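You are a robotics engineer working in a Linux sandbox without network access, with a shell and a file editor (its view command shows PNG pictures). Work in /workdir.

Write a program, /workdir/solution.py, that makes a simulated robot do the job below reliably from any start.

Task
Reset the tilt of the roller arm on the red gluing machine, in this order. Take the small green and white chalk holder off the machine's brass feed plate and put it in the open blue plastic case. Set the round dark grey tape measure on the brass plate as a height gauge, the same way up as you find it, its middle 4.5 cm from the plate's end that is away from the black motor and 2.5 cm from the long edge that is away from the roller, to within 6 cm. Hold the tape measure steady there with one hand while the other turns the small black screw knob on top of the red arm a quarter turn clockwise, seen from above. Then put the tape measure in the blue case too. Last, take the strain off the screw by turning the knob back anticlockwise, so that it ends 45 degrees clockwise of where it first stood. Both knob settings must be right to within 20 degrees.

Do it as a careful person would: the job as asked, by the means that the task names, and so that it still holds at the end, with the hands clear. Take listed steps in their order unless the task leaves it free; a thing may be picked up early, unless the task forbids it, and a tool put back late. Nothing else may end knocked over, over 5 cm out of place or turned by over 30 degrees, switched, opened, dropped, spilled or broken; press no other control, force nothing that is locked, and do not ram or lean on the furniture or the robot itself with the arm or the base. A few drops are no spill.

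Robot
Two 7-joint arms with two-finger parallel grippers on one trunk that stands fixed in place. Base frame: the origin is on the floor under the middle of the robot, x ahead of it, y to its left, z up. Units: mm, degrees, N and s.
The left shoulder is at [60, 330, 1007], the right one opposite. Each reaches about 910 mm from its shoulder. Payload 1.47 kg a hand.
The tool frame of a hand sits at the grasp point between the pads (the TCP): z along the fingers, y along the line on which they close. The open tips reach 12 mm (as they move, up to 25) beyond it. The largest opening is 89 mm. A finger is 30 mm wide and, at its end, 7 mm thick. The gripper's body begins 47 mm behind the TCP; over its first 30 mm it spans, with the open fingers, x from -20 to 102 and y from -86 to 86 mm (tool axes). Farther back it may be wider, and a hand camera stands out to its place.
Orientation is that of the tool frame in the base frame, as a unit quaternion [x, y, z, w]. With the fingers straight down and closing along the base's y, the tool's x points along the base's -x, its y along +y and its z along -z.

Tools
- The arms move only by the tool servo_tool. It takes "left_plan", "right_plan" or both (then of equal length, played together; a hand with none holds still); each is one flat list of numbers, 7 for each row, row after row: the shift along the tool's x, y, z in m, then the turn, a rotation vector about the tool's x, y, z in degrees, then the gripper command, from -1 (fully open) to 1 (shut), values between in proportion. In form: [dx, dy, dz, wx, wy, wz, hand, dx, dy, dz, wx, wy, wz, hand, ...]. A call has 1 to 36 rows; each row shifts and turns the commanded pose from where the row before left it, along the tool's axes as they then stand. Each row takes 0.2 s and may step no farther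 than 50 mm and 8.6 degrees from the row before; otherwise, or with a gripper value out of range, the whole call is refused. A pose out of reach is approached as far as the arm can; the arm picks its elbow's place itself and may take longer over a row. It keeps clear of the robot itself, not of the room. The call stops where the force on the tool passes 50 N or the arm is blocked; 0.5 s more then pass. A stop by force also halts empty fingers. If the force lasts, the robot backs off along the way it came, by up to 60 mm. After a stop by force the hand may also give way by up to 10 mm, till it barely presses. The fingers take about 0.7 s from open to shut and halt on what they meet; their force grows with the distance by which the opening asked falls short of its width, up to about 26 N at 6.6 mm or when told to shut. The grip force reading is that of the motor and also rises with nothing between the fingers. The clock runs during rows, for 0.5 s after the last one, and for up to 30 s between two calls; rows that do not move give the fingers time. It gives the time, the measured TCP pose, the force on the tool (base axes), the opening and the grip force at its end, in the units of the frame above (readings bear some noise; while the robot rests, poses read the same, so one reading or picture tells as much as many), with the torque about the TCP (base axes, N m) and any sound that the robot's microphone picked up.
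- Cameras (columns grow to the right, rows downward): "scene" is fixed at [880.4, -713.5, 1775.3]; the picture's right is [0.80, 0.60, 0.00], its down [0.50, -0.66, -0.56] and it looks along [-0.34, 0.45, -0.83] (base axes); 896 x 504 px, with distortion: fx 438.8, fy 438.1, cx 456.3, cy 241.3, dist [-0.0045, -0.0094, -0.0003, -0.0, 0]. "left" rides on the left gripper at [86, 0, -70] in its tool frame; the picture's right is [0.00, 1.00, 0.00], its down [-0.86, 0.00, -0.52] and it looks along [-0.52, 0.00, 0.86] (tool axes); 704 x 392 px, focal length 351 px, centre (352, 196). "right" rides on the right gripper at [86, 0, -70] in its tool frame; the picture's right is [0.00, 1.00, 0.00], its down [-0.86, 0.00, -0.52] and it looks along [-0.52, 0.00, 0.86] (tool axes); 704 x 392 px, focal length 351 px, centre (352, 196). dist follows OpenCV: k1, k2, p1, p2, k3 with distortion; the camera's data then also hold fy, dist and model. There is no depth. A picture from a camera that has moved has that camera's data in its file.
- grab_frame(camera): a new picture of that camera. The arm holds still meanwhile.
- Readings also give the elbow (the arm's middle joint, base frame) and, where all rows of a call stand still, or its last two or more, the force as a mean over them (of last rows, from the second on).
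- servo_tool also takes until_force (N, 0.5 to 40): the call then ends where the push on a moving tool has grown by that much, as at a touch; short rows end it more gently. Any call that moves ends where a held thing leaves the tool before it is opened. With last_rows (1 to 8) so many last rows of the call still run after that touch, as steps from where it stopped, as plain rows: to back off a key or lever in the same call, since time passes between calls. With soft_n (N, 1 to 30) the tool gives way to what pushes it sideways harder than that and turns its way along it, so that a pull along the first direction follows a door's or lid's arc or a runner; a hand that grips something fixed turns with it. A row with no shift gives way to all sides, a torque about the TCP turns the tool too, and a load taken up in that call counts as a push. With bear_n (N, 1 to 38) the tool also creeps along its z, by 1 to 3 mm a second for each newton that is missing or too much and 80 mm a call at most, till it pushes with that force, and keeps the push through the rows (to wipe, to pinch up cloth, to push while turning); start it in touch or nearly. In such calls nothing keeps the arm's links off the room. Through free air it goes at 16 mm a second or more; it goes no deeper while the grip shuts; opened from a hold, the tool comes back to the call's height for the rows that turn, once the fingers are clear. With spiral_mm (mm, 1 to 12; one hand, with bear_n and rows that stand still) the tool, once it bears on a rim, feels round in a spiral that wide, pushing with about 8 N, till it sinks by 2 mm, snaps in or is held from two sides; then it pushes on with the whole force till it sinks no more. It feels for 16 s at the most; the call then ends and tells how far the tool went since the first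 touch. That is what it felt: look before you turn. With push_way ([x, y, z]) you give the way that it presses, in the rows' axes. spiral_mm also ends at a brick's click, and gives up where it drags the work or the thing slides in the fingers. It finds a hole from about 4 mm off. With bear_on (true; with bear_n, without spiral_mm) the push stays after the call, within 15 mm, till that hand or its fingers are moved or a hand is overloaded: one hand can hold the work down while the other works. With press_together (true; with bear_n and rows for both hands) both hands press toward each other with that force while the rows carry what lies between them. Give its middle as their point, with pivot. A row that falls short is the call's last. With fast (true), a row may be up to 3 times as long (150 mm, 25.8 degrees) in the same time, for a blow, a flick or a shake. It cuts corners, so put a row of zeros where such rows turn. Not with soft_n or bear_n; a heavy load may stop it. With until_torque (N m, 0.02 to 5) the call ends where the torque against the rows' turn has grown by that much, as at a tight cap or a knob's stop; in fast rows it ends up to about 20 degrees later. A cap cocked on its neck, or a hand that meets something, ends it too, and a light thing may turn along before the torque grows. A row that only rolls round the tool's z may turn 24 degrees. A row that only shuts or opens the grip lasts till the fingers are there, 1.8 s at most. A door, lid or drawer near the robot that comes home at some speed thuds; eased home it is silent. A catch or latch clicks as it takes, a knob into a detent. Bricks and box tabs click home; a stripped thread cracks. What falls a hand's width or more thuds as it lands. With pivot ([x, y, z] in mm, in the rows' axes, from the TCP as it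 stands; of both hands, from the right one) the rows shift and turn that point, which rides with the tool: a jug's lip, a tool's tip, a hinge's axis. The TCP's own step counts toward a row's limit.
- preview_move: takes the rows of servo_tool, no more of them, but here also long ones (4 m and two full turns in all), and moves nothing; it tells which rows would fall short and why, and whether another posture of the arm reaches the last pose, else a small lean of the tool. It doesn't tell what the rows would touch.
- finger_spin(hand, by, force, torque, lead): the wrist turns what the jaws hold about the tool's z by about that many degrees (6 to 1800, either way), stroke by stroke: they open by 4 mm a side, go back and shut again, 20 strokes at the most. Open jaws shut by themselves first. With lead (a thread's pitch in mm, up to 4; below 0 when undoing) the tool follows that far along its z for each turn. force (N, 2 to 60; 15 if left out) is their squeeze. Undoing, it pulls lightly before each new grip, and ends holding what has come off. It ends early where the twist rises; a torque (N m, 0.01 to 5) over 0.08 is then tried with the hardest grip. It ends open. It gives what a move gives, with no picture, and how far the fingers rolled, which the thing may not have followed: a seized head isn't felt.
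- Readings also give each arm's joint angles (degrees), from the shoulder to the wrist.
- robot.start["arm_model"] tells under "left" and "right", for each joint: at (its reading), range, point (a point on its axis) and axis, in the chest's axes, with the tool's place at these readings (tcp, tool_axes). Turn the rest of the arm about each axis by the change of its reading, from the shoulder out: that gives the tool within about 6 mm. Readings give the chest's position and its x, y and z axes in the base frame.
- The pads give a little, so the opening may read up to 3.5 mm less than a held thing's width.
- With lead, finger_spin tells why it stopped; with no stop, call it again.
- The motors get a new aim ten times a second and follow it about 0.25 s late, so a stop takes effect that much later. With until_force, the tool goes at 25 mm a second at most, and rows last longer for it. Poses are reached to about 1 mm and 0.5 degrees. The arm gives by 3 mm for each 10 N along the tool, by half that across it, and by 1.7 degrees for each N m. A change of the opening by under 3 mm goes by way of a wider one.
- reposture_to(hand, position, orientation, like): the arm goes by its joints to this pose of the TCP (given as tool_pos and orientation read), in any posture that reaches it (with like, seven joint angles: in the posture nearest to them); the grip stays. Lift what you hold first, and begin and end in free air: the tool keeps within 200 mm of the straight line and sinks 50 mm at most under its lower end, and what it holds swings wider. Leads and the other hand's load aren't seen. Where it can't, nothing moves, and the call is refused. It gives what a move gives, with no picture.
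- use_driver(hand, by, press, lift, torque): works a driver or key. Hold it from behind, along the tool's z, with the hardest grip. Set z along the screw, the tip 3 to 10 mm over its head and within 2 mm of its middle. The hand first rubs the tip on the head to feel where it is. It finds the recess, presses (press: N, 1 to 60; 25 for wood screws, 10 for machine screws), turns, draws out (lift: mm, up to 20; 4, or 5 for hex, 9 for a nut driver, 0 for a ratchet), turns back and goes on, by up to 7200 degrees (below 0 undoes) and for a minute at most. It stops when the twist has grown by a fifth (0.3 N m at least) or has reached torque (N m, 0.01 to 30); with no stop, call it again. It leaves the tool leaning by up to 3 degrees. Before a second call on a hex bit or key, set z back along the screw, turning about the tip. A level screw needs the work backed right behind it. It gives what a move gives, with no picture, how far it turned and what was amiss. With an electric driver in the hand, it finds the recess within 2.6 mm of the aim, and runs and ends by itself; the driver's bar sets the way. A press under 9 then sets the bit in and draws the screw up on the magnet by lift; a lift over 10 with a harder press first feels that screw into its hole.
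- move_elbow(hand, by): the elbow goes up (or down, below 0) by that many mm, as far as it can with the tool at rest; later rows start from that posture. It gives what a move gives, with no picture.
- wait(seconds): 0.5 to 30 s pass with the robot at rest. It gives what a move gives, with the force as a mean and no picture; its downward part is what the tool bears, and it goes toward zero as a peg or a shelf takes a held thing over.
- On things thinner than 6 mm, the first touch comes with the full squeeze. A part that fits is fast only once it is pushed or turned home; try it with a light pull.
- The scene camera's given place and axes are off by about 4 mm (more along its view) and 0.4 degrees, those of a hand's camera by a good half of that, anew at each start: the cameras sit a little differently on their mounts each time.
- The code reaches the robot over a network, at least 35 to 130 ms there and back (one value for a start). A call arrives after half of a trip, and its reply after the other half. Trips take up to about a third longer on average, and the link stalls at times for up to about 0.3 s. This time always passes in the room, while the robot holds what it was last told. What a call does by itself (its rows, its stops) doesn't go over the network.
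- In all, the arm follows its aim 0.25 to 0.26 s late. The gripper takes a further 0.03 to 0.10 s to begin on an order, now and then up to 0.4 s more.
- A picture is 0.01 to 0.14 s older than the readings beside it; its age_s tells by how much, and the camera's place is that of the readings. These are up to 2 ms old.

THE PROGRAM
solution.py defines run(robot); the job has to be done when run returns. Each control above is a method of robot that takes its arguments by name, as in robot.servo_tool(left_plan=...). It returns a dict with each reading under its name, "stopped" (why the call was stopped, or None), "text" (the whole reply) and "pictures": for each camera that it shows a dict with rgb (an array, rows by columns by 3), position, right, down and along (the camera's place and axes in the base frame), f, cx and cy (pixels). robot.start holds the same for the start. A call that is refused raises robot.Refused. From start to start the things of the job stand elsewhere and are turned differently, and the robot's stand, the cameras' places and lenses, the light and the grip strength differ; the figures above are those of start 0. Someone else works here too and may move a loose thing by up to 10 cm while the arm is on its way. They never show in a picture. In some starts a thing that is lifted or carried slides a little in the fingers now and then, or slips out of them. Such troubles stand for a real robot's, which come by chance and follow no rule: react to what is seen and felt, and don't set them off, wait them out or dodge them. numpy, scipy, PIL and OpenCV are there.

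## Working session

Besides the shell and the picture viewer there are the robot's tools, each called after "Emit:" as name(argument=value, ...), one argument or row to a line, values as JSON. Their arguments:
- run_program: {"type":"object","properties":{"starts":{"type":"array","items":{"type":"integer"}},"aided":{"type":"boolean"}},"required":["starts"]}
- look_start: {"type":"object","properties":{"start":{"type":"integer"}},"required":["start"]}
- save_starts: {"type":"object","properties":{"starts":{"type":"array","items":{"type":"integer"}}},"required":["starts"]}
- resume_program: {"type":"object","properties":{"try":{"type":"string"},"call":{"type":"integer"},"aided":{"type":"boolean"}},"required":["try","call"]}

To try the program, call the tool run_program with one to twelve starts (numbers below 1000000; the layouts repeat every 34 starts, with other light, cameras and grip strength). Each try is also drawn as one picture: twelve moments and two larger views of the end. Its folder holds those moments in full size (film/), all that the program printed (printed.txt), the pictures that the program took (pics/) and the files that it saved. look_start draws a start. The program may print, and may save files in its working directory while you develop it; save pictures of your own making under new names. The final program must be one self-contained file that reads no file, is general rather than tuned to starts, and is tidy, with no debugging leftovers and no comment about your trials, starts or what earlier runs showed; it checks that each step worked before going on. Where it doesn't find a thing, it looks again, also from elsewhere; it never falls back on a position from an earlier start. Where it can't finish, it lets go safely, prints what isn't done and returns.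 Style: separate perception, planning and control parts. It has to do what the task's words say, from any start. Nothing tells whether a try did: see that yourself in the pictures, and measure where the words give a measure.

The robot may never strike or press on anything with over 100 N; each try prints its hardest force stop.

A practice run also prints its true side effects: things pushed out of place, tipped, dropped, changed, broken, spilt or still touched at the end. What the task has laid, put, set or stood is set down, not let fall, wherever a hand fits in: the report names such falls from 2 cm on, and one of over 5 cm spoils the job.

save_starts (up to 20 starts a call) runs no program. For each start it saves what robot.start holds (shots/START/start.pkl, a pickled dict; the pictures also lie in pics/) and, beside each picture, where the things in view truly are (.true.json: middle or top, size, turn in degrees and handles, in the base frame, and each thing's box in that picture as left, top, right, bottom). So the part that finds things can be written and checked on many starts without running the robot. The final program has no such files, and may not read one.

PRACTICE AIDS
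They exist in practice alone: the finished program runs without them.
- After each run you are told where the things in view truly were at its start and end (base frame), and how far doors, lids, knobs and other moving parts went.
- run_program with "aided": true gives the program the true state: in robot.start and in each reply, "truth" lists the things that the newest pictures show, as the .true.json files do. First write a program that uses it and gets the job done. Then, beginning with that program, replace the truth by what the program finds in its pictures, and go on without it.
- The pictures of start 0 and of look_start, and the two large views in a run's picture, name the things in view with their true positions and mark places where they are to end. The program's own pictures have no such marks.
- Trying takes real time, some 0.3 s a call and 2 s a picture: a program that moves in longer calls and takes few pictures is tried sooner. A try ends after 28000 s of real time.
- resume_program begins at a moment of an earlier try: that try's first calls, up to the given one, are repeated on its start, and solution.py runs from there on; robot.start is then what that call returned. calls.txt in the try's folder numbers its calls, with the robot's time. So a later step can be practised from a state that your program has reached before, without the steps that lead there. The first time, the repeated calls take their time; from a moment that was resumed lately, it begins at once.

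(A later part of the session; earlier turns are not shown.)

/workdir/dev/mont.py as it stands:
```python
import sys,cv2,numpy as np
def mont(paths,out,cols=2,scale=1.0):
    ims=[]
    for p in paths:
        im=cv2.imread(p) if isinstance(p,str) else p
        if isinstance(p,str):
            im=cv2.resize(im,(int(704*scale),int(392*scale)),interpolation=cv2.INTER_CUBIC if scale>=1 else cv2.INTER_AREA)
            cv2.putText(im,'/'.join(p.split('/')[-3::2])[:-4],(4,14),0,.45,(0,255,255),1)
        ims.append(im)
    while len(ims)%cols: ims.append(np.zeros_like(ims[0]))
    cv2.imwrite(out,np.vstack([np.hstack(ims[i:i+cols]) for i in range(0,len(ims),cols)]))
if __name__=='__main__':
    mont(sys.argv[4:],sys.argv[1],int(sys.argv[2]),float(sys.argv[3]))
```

Emit:
run_program(
  starts=[23,12,33,8,20,59],
  aided=true,
)

```text
start 23: the program ran to its end; ended at 38 s after 28 calls; force stops 0; side effects: none; picture: runs/010_start23/film.png
truly, at the start (base frame, mm): chalk holder middle [783.0, -380.0, 884.0], turned -45.0 degrees; blue case top [554.0, -10.0, 724.0], turned -76.0 degrees; tape measure middle [320.0, -179.0, 753.0], turned -146.0 degrees; brass feed plate top [743.0, -452.0, 881.0], turned -135.0 degrees; roller gap knob middle [847.0, -590.0, 963.0], turned to -0.0 degrees (shut -180.0, open 540.0)
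truly, at the end (base frame, mm): chalk holder middle [783.0, -380.0, 884.0], turned -45.0 degrees; blue case top [554.0, -10.0, 724.0], turned -76.0 degrees; tape measure middle [320.0, -179.0, 753.0], turned -146.0 degrees; brass feed plate top [743.0, -452.0, 881.0], turned -135.0 degrees; roller gap knob middle [847.0, -590.0, 963.0], turned to -0.0 degrees (shut -180.0, open 540.0); gap screw middle [847.0, -590.0, 917.0], slid to -0.0 (shut -3.0, open 7.0); glue valve middle [898.0, -602.0, 936.0], turned to 65.0 degrees (shut 65.0, open 0.0); pressure arm middle [919.0, -563.0, 912.0], turned to -0.0 degrees (shut 0.0, open 14.0); pressure roller middle [794.0, -432.0, 912.0], turned to 0.0 degrees (shut 0.0, open 360.0); glue roller middle [784.0, -422.0, 859.0], turned to 0.0 degrees (shut 0.0, open 360.0); size 41 left insole middle [802.0, -683.0, 745.0]; size 41 left insole middle [769.0, -693.0, 743.0]; size 41 left insole middle [636.0, -526.0, 756.0]; size 41 left insole middle [738.0, -701.0, 736.0]; safety spectacles middle [686.0, -873.0, 873.0], turned -132.0 degrees; spectacle tray middle [686.0, -872.0, 871.0], turned -132.0 degrees
truly, parts that move: roller gap knob turns from -180 (shut) to 540 (open) degrees: -0 at the start, -0 to -0 on the way, -0 at the end; pressure roller turns from 0 (shut) to 360 (open) degrees: 0 at the start, 0 to 0 on the way, 0 at the end; gap screw slides from -3 (shut) to 7 (open) mm: -0 at the start, -0 to -0 on the way, -0 at the end; glue roller turns from 0 (shut) to 360 (open) degrees: 0 at the start, 0 to 0 on the way, 0 at the end; glue valve turns from 65 (shut) to 0 (open) degrees: 65 at the start, 65 to 65 on the way, 65 at the end; pressure arm turns from 0 (shut) to 14 (open) degrees: -0 at the start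, -0 to -0 on the way, -0 at the end

start 12: the program ran to its end; ended at 39 s after 28 calls; force stops 0; side effects: none; picture: runs/010_start12/film.png
truly, at the start (base frame, mm): chalk holder middle [838.0, -325.0, 884.0], turned -45.0 degrees; blue case top [659.0, 79.0, 724.0], turned 6.0 degrees; tape measure middle [392.0, -83.0, 753.0], turned -138.0 degrees; brass feed plate top [779.0, -416.0, 881.0], turned -135.0 degrees; roller gap knob middle [883.0, -554.0, 963.0], turned to -0.0 degrees (shut -180.0, open 540.0); size 43 right insole middle [517.0, -680.0, 888.0]; size 43 right insole middle [521.0, -677.0, 879.0]; size 43 right insole middle [524.0, -674.0, 870.0]; size 43 left insole middle [502.0, -811.0, 963.0]
truly, at the end (base frame, mm): chalk holder middle [838.0, -325.0, 884.0], turned -45.0 degrees; blue case top [659.0, 79.0, 724.0], turned 6.0 degrees; tape measure middle [392.0, -83.0, 753.0], turned -138.0 degrees; brass feed plate top [779.0, -416.0, 881.0], turned -135.0 degrees; roller gap knob middle [883.0, -554.0, 963.0], turned to -0.0 degrees (shut -180.0, open 540.0); gap screw middle [883.0, -554.0, 917.0], slid to -0.0 (shut -3.0, open 7.0); glue valve middle [934.0, -566.0, 936.0], turned to 65.0 degrees (shut 65.0, open 0.0); pressure arm middle [954.0, -528.0, 912.0], turned to -0.0 degrees (shut 0.0, open 14.0); pressure roller middle [830.0, -397.0, 912.0], turned to 0.0 degrees (shut 0.0, open 360.0); glue roller middle [820.0, -387.0, 859.0], turned to 0.0 degrees (shut 0.0, open 360.0); size 41 left insole middle [837.0, -648.0, 745.0]; size 41 left insole middle [804.0, -658.0, 743.0]; size 41 left insole middle [671.0, -491.0, 756.0]; size 41 left insole middle [774.0, -666.0, 736.0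]; safety spectacles middle [721.0, -837.0, 873.0], turned -132.0 degrees; spectacle tray middle [721.0, -837.0, 871.0], turned -132.0 degrees
truly, parts that move: roller gap knob turns from -180 (shut) to 540 (open) degrees: -0 at the start, -0 to -0 on the way, -0 at the end; pressure roller turns from 0 (shut) to 360 (open) degrees: 0 at the start, 0 to 0 on the way, 0 at the end; gap screw slides from -3 (shut) to 7 (open) mm: -0 at the start, -0 to -0 on the way, -0 at the end; glue roller turns from 0 (shut) to 360 (open) degrees: 0 at the start, 0 to 0 on the way, 0 at the end; glue valve turns from 65 (shut) to 0 (open) degrees: 65 at the start, 65 to 65 on the way, 65 at the end; pressure arm turns from 0 (shut) to 14 (open) degrees: -0 at the start, -0 to -0 on the way, -0 at the end

start 33: the program ran to its end; ended at 39 s after 28 calls; force stops 0; side effects: none; picture: runs/010_start33/film.png
truly, at the start (base frame, mm): chalk holder middle [827.0, -459.0, 887.0], turned -148.0 degrees; blue case top [521.0, 59.0, 724.0], turned -102.0 degrees; tape measure middle [330.0, -80.0, 753.0], turned 5.0 degrees; brass feed plate top [779.0, -416.0, 881.0], turned -135.0 degrees; roller gap knob middle [883.0, -554.0, 963.0], turned to -0.0 degrees (shut -180.0, open 540.0)
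truly, at the end (base frame, mm): chalk holder middle [827.0, -459.0, 887.0], turned -148.0 degrees; blue case top [521.0, 59.0, 724.0], turned -102.0 degrees; tape measure middle [330.0, -80.0, 753.0], turned 5.0 degrees; brass feed plate top [779.0, -416.0, 881.0], turned -135.0 degrees; roller gap knob middle [883.0, -554.0, 963.0], turned to -0.0 degrees (shut -180.0, open 540.0); gap screw middle [883.0, -554.0, 917.0], slid to -0.0 (shut -3.0, open 7.0); glue valve middle [934.0, -566.0, 936.0], turned to 65.0 degrees (shut 65.0, open 0.0); pressure arm middle [954.0, -528.0, 912.0], turned to -0.0 degrees (shut 0.0, open 14.0); pressure roller middle [830.0, -397.0, 912.0], turned to 0.0 degrees (shut 0.0, open 360.0); glue roller middle [820.0, -387.0, 859.0], turned to 0.0 degrees (shut 0.0, open 360.0); size 41 left insole middle [837.0, -648.0, 745.0]; size 41 left insole middle [804.0, -658.0, 743.0]; size 41 left insole middle [671.0, -491.0, 756.0]; size 41 left insole middle [774.0, -666.0, 736.0]; safety spectacles middle [721.0, -837.0, 873.0], turned -132.0 degrees; spectacle tray middle [721.0, -837.0, 871.0], turned -132.0 degrees
truly, parts that move: roller gap knob turns from -180 (shut) to 540 (open) degrees: -0 at the start, -0 to -0 on the way, -0 at the end; pressure roller turns from 0 (shut) to 360 (open) degrees: 0 at the start, 0 to 0 on the way, 0 at the end; gap screw slides from -3 (shut) to 7 (open) mm: -0 at the start, -0 to -0 on the way, -0 at the end; glue roller turns from 0 (shut) to 360 (open) degrees: 0 at the start, 0 to 0 on the way, 0 at the end; glue valve turns from 65 (shut) to 0 (open) degrees: 65 at the start, 65 to 65 on the way, 65 at the end; pressure arm turns from 0 (shut) to 14 (open) degrees: -0 at the start,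 -0 to -0 on the way, -0 at the end

start 8: the program ran to its end; ended at 42 s after 28 calls; force stops 0; side effects: none; picture: runs/010_start8/film.png
truly, at the start (base frame, mm): chalk holder middle [746.0, -391.0, 887.0], turned 46.0 degrees; blue case top [754.0, 95.0, 724.0], turned 35.0 degrees; tape measure middle [513.0, -38.0, 753.0], turned -145.0 degrees; brass feed plate top [779.0, -416.0, 881.0], turned -135.0 degrees; roller gap knob middle [883.0, -554.0, 963.0], turned to -0.0 degrees (shut -180.0, open 540.0); size 43 right insole middle [517.0, -680.0, 888.0]; size 43 right insole middle [521.0, -677.0, 879.0]; size 43 right insole middle [524.0, -674.0, 870.0]; size 43 left insole middle [502.0, -811.0, 963.0]; size 43 left insole middle [507.0, -814.0, 953.0]; size 43 left insole middle [509.0, -809.0, 945.0]; size 43 left insole middle [497.0, -799.0, 928.0]; size 43 left insole middle [490.0, -794.0, 920.0]; size 43 left insole middle [499.0, -808.0, 937.0]; size 43 left insole middle [495.0, -792.0, 911.0]; size 43 left insole middle [481.0, -780.0, 895.0]
truly, at the end (base frame, mm): chalk holder middle [746.0, -391.0, 887.0], turned 46.0 degrees; blue case top [754.0, 95.0, 724.0], turned 35.0 degrees; tape measure middle [513.0, -38.0, 753.0], turned -145.0 degrees; brass feed plate top [779.0, -416.0, 881.0], turned -135.0 degrees; roller gap knob middle [883.0, -554.0, 963.0], turned to -0.0 degrees (shut -180.0, open 540.0); gap screw middle [883.0, -554.0, 917.0], slid to -0.0 (shut -3.0, open 7.0); glue valve middle [934.0, -566.0, 936.0], turned to 65.0 degrees (shut 65.0, open 0.0); pressure arm middle [954.0, -528.0, 912.0], turned to -0.0 degrees (shut 0.0, open 14.0); pressure roller middle [830.0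, -397.0, 912.0], turned to 0.0 degrees (shut 0.0, open 360.0); glue roller middle [820.0, -387.0, 859.0], turned to 0.0 degrees (shut 0.0, open 360.0); size 41 left insole middle [837.0, -648.0, 745.0]; size 41 left insole middle [804.0, -658.0, 743.0]; size 41 left insole middle [671.0, -491.0, 756.0]; size 41 left insole middle [774.0, -666.0, 736.0]; safety spectacles middle [721.0, -837.0, 873.0], turned -132.0 degrees; spectacle tray middle [721.0, -837.0, 871.0], turned -132.0 degrees
truly, parts that move: roller gap knob turns from -180 (shut) to 540 (open) degrees: -0 at the start, -0 to -0 on the way, -0 at the end; pressure roller turns from 0 (shut) to 360 (open) degrees: 0 at the start, 0 to 0 on the way, 0 at the end; gap screw slides from -3 (shut) to 7 (open) mm: -0 at the start, -0 to -0 on the way, -0 at the end; glue roller turns from 0 (shut) to 360 (open) degrees: 0 at the start, 0 to 0 on the way, 0 at the end; glue valve turns from 65 (shut) to 0 (open) degrees: 65 at the start, 65 to 65 on the way, 65 at the end; pressure arm turns from 0 (shut) to 14 (open) degrees: -0 at the start, -0 to -0 on the way, -0 at the end

start 20: the program ran to its end; ended at 42 s after 28 calls; force stops 0; side effects: none; picture: runs/010_start20/film.png
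truly, at the start (base frame, mm): chalk holder middle [857.0, -507.0, 887.0], turned -123.0 degrees; blue case top [689.0, 102.0, 724.0], turned 138.0 degrees; tape measure middle [357.0, -147.0, 753.0], turned 9.0 degrees; brass feed plate top [814.0, -452.0, 881.0], turned -135.0 degrees; roller gap knob middle [918.0, -590.0, 963.0], turned to -0.0 degrees (shut -180.0, open 540.0)
truly, at the end (base frame, mm): chalk holder middle [857.0, -507.0, 887.0], turned -123.0 degrees; blue case top [689.0, 102.0, 724.0], turned 138.0 degrees; tape measure middle [357.0, -147.0, 753.0], turned 9.0 degrees; roller gap knob middle [918.0, -590.0, 963.0], turned to -0.0 degrees (shut -180.0, open 540.0); gap screw middle [918.0, -590.0, 917.0], slid to -0.0 (shut -3.0, open 7.0); glue valve middle [969.0, -602.0, 936.0], turned to 65.0 degrees (shut 65.0, open 0.0); pressure roller middle [865.0, -432.0, 912.0], turned to 0.0 degrees (shut 0.0, open 360.0); pressure arm middle [990.0, -563.0, 912.0], turned to -0.0 degrees (shut 0.0, open 14.0); glue roller middle [855.0, -422.0, 859.0], turned to 0.0 degrees (shut 0.0, open 360.0); size 41 left insole middle [707.0, -526.0, 756.0]; size 41 left insole middle [873.0, -683.0, 745.0]; size 41 left insole middle [839.0, -693.0, 743.0]; size 41 left insole middle [809.0, -701.0, 736.0]; size 43 right insole middle [553.0, -716.0, 888.0]; size 43 right insole middle [556.0, -713.0, 879.0]; safety spectacles middle [757.0, -873.0, 873.0], turned -132.0 degrees
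truly, parts that move: roller gap knob turns from -180 (shut) to 540 (open) degrees: -0 at the start, -0 to -0 on the way, -0 at the end; pressure roller turns from 0 (shut) to 360 (open) degrees: 0 at the start, 0 to 0 on the way, 0 at the end; gap screw slides from -3 (shut) to 7 (open) mm: -0 at the start, -0 to -0 on the way, -0 at the end; glue roller turns from 0 (shut) to 360 (open) degrees: 0 at the start, 0 to 0 on the way, 0 at the end; glue valve turns from 65 (shut) to 0 (open) degrees: 65 at the start, 65 to 65 on the way, 65 at the end; pressure arm turns from 0 (shut) to 14 (open) degrees: -0 at the start, -0 to -0 on the way, -0 at the end

start 59: the program ran to its end; ended at 39 s after 28 calls; force stops 0; side effects: none; picture: runs/010_start59/film.png
truly, at the start (base frame, mm): chalk holder middle [781.0, -399.0, 887.0], turned 131.0 degrees; blue case top [513.0, -168.0, 724.0], turned -173.0 degrees; tape measure middle [391.0, -95.0, 753.0], turned 84.0 degrees; brass feed plate top [779.0, -416.0, 881.0], turned -135.0 degrees; roller gap knob middle [883.0, -554.0, 963.0], turned to -0.0 degrees (shut -180.0, open 540.0); size 43 right insole middle [517.0, -680.0, 888.0]; size 43 right insole middle [521.0, -677.0, 879.0]; size 43 left insole middle [502.0, -811.0, 963.0]; size 43 right insole middle [524.0, -674.0, 870.0]; size 43 left insole middle [507.0, -814.0, 953.0]; size 43 left insole middle [509.0, -809.0, 945.0]; size 43 left insole middle [497.0, -799.0, 928.0]; size 43 left insole middle [499.0, -808.0, 937.0]; size 43 left insole middle [490.0, -794.0, 920.0]
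truly, at the end (base frame, mm): chalk holder middle [781.0, -399.0, 887.0], turned 131.0 degrees; blue case top [513.0, -168.0, 724.0], turned -173.0 degrees; tape measure middle [391.0, -95.0, 753.0], turned 84.0 degrees; brass feed plate top [779.0, -416.0, 881.0], turned -135.0 degrees; roller gap knob middle [883.0, -554.0, 963.0], turned to -0.0 degrees (shut -180.0, open 540.0); gap screw middle [883.0, -554.0, 917.0], slid to -0.0 (shut -3.0, open 7.0); glue valve middle [934.0, -566.0, 936.0], turned to 65.0 degrees (shut 65.0, open 0.0); pressure arm middle [954.0, -528.0, 912.0], turned to -0.0 degrees (shut 0.0, open 14.0); pressure roller middle [830.0, -397.0, 912.0], turned to 0.0 degrees (shut 0.0, open 360.0); glue roller middle [820.0, -387.0, 859.0], turned to 0.0 degrees (shut 0.0, open 360.0); size 41 left insole middle [837.0, -648.0, 745.0]; size 41 left insole middle [804.0, -658.0, 743.0]; size 41 left insole middle [671.0, -491.0, 756.0]; size 41 left insole middle [774.0, -666.0, 736.0]; safety spectacles middle [721.0, -837.0, 873.0], turned -132.0 degrees; spectacle tray middle [721.0, -837.0, 871.0], turned -132.0 degrees
truly, parts that move: roller gap knob turns from -180 (shut) to 540 (open) degrees: -0 at the start, -0 to -0 on the way, -0 at the end; pressure roller turns from 0 (shut) to 360 (open) degrees: 0 at the start, 0 to 0 on the way, 0 at the end; gap screw slides from -3 (shut) to 7 (open) mm: -0 at the start, -0 to -0 on the way, -0 at the end; glue roller turns from 0 (shut) to 360 (open) degrees: 0 at the start, 0 to 0 on the way, 0 at the end; glue valve turns from 65 (shut) to 0 (open) degrees: 65 at the start, 65 to 65 on the way, 65 at the end; pressure arm turns from 0 (shut) to 14 (open) degrees: -0 at the start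, -0 to -0 on the way, -0 at the end
```

```bash
cd /workdir; ls runs/009_start22; python3 dev/mont.py dev/a.png 4 0.68 $(ls runs/009_start22/pics/*_right.png | tail -13)
```

```text
calls.txt
film
film.png
log.json
pics
printed.txt
solution.py
```

View /workdir/dev/a.png

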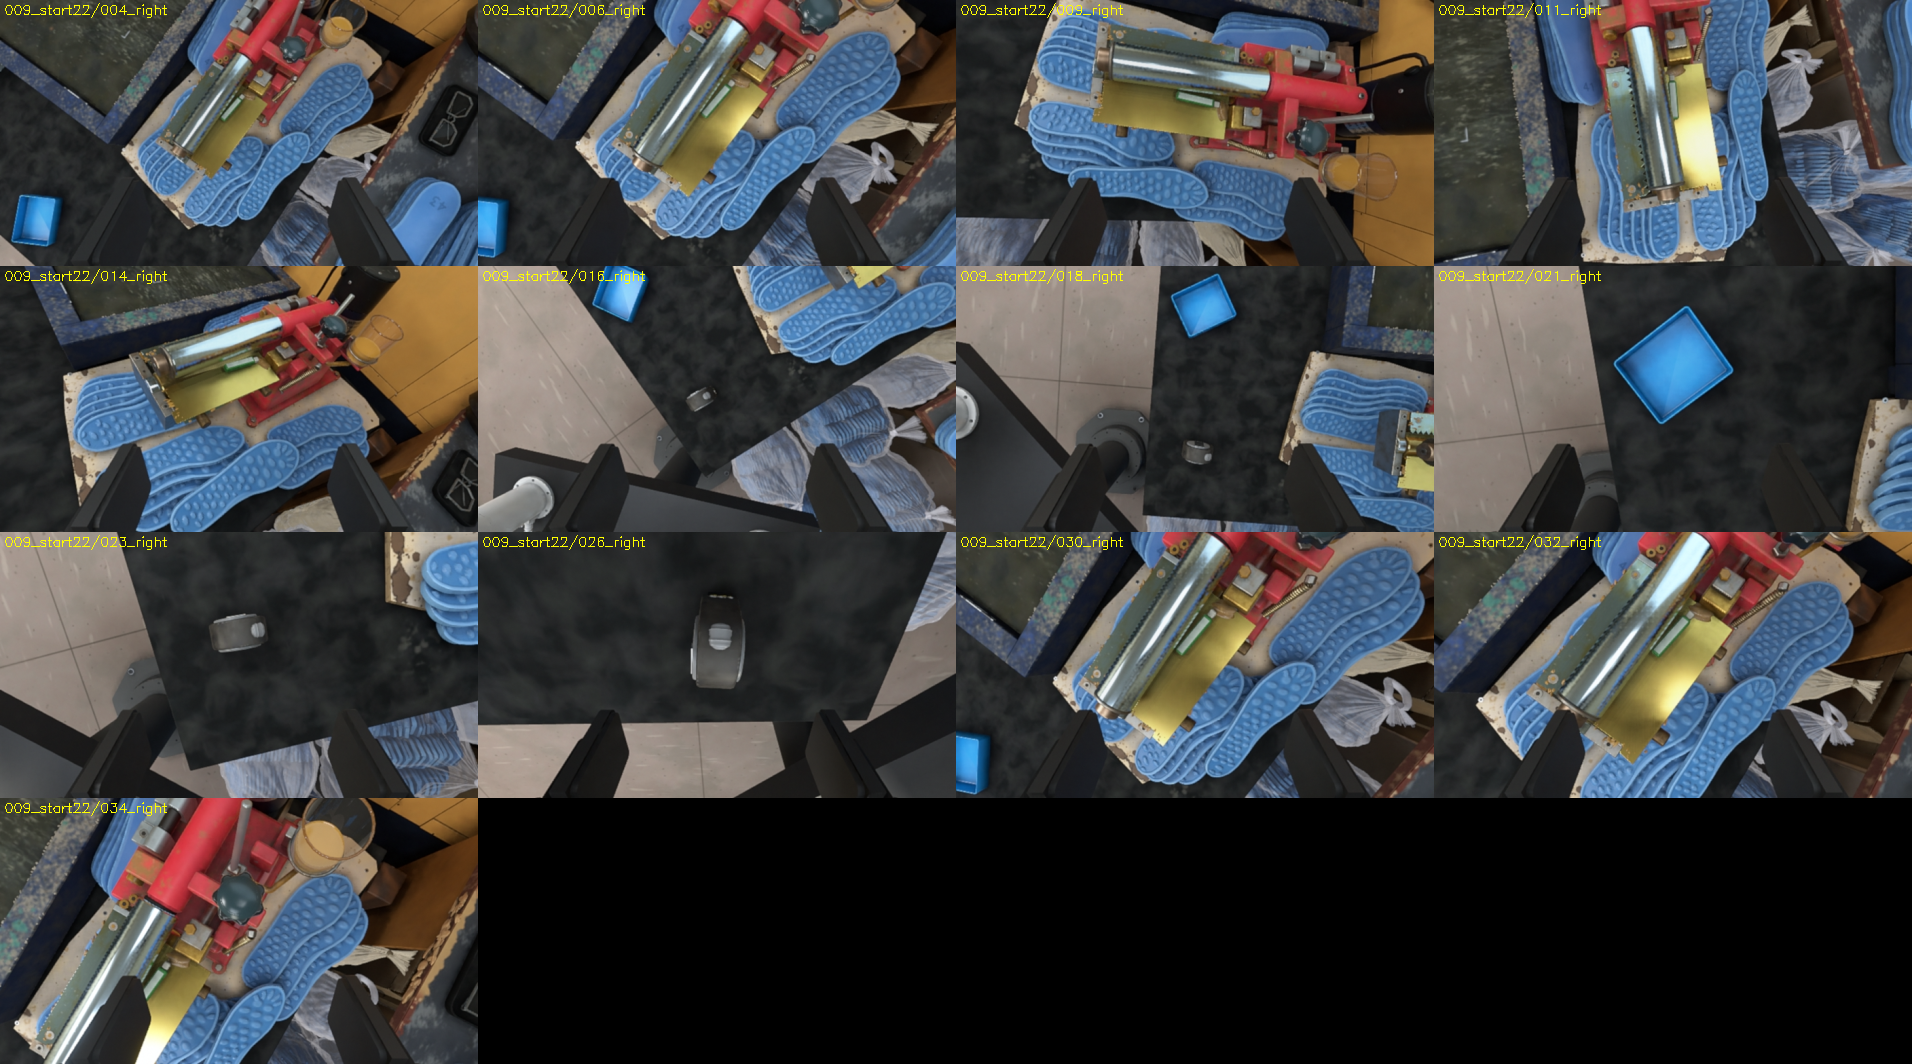

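```bash
cd /workdir; ls; ls dev runs; cat dev/kin.py dev/ctl.py
```

```text
dev
pics
runs
shots
solution.py
start0
dev:
a.png
b.png
ba.py
cam.py
ctl.py
e1.py
e2.py
e3.py
e4.py
e5.py
e6.py
kin.py
m0.png
m1.png
m2.png
meas.py
mont.py
t1.py
tab.py
z.png

runs:
003_start0
004_start0
005_start0
006_start0
007_start0
008_start12
008_start20
008_start22
008_start23
008_start33
008_start8
009_start22
010_start12
010_start20
010_start23
010_start33
010_start59
010_start8
import numpy as np
from scipy.spatial.transform import Rotation as Rot
from scipy.optimize import least_squares
def rotm(a,t):
    K=np.array([[0,-a[2],a[1]],[a[2],0,-a[0]],[-a[1],a[0],0]])
    return np.eye(3)+np.sin(t)*K+(1-np.cos(t))*K@K
class Arm:
    def __init__(s,start,hand):
        m=start['arm_model'][hand]
        s.at=np.array(m['at']); s.rng=np.array(m['range']); s.pt=np.array(m['point']); s.ax=np.array(m['axis'],float)
        s.ax/=np.linalg.norm(s.ax,axis=1,keepdims=True)
        s.tcp=np.array(m['tcp']); s.R0=Rot.from_matrix(np.array(m['tool_axes']).T).as_matrix()
        s.c=np.array(start['chest position'])
    def fk(s,q,full=False):
        R=np.eye(3); t=s.c.copy(); pts=[]; axs=[]
        for i in range(7):
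            pts.append(R@s.pt[i]+t); axs.append(R@s.ax[i])
            Ri=rotm(s.ax[i],np.radians(q[i]-s.at[i]))
            t=t+R@(s.pt[i]-Ri@s.pt[i]); R=R@Ri
        p=R@s.tcp+t; Rt=R@s.R0
        return (p,Rt,np.array(pts),np.array(axs)) if full else (p,Rt)
    def ik(s,p,R,q0,w=0.02):
        q0=np.array(q0,float)
        def f(q):
            pp,RR=s.fk(q)
            return np.r_[pp-p,Rot.from_matrix(R.T@RR).as_rotvec()*300,w*(q-q0)]
        r=least_squares(f,np.clip(q0,s.rng[:,0]+3,s.rng[:,1]-3),bounds=(s.rng[:,0]+2,s.rng[:,1]-2))
        return r.x,np.linalg.norm(r.fun[:6])
def frame(az,el,roll=0):
    """tool z at azimuth az, el degrees below level; camera on top at roll 0"""
    a,e=np.radians([az,el])
    z=np.array([np.cos(a)*np.cos(e),np.sin(a)*np.cos(e),-np.sin(e)])
    x=np.array([np.cos(a)*np.sin(e),np.sin(a)*np.sin(e),np.cos(e)])
    return np.c_[x,np.cross(z,x),z]@rotm([0,0,1],np.radians(roll))
class H:
    def __init__(s,robot,hand):
        s.r=robot; s.h=hand; s.A=Arm(robot.start,hand); s.g=-1.; s.last=robot.start
    def pose(s):
        return np.array(s.last[s.h+'_tool_pos']),Rot.from_quat(s.last[s.h+'_orientation']).as_matrix()
    def log(s,tag):
        r=s.last;h=s.h
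        print(tag,'t',r['time'],'stop',r['stopped'],'m',np.round(b2m(np.array(r[h+'_tool_pos'])),1),'F',r[h+'_wrist_force'],'M',r[h+'_moment'],'op',r[h+'_opening'],r[h+'_grip_force'],'q',r[h+'_joint angles'])
    def go(s,p,R,q0=None):
        q0=s.last[s.h+'_joint angles'] if q0 is None else q0
        q,e=s.A.ik(np.array(p,float),R,q0)
        if e>1: print('ik fail',e,p)
        s.last=s.r.reposture_to(hand=s.h,position=[float(x) for x in p],orientation=[float(x) for x in Rot.from_matrix(R).as_quat()],like=[float(x) for x in q]); s.log('go')
    def rows(s,poses,step=25,ang=6):
        p0,R0=s.pose(); out=[]
        for p,R in poses:
            p=np.array(p,float)
            w=Rot.from_matrix(R0.T@R).as_rotvec(); n=max(1,int(np.ceil(max(np.linalg.norm(p-p0)/step,np.degrees(np.linalg.norm(w))/ang))))
            Rc=R0
            for i in range(n):
                out+=list(Rc.T@(p-p0)/n/1000)+list(np.degrees(w)/n)+[s.g]
                Rc=Rc@Rot.from_rotvec(w/n).as_matrix()
            p0,R0=p,R
        return [float(x) for x in out]
    def mv(s,p,R=None,step=25,ang=6,**kw):
        R=s.pose()[1] if R is None else R
        s.path([(p,R)],step,ang,**kw)
        pp,RR=s.pose(); print('   err',np.round(pp-p,1),np.round(np.degrees(Rot.from_matrix(R.T@RR).magnitude()),2))
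    def path(s,poses,step=25,ang=6,**kw):
        s.last=s.r.servo_tool(**{s.h+'_plan':s.rows(poses,step,ang)},**kw); s.log('mv')
    def grip(s,w):
        s.g=float(np.clip(1-2*w/89,-1,1))
        s.last=s.r.servo_tool(**{s.h+'_plan':[0,0,0,0,0,0,s.g]*2}); s.log('grip')
    def pic(s,cam=None):
        r=s.r.grab_frame(camera=cam or s.h); return r
U=np.array([1,-1,0])/2**.5; V=np.array([1,1,0])/2**.5; O=np.array([779.,-416,0])
def m2b(m): return O+m[0]*U+m[1]*V+np.array([0,0,m[2]])
def b2m(p): d=np.array(p)-O; return np.array([d@U,d@V,d[2]])
def tr(r,name):
    for t in r.get('truth',[]):
        if t['name']==name: return t
```

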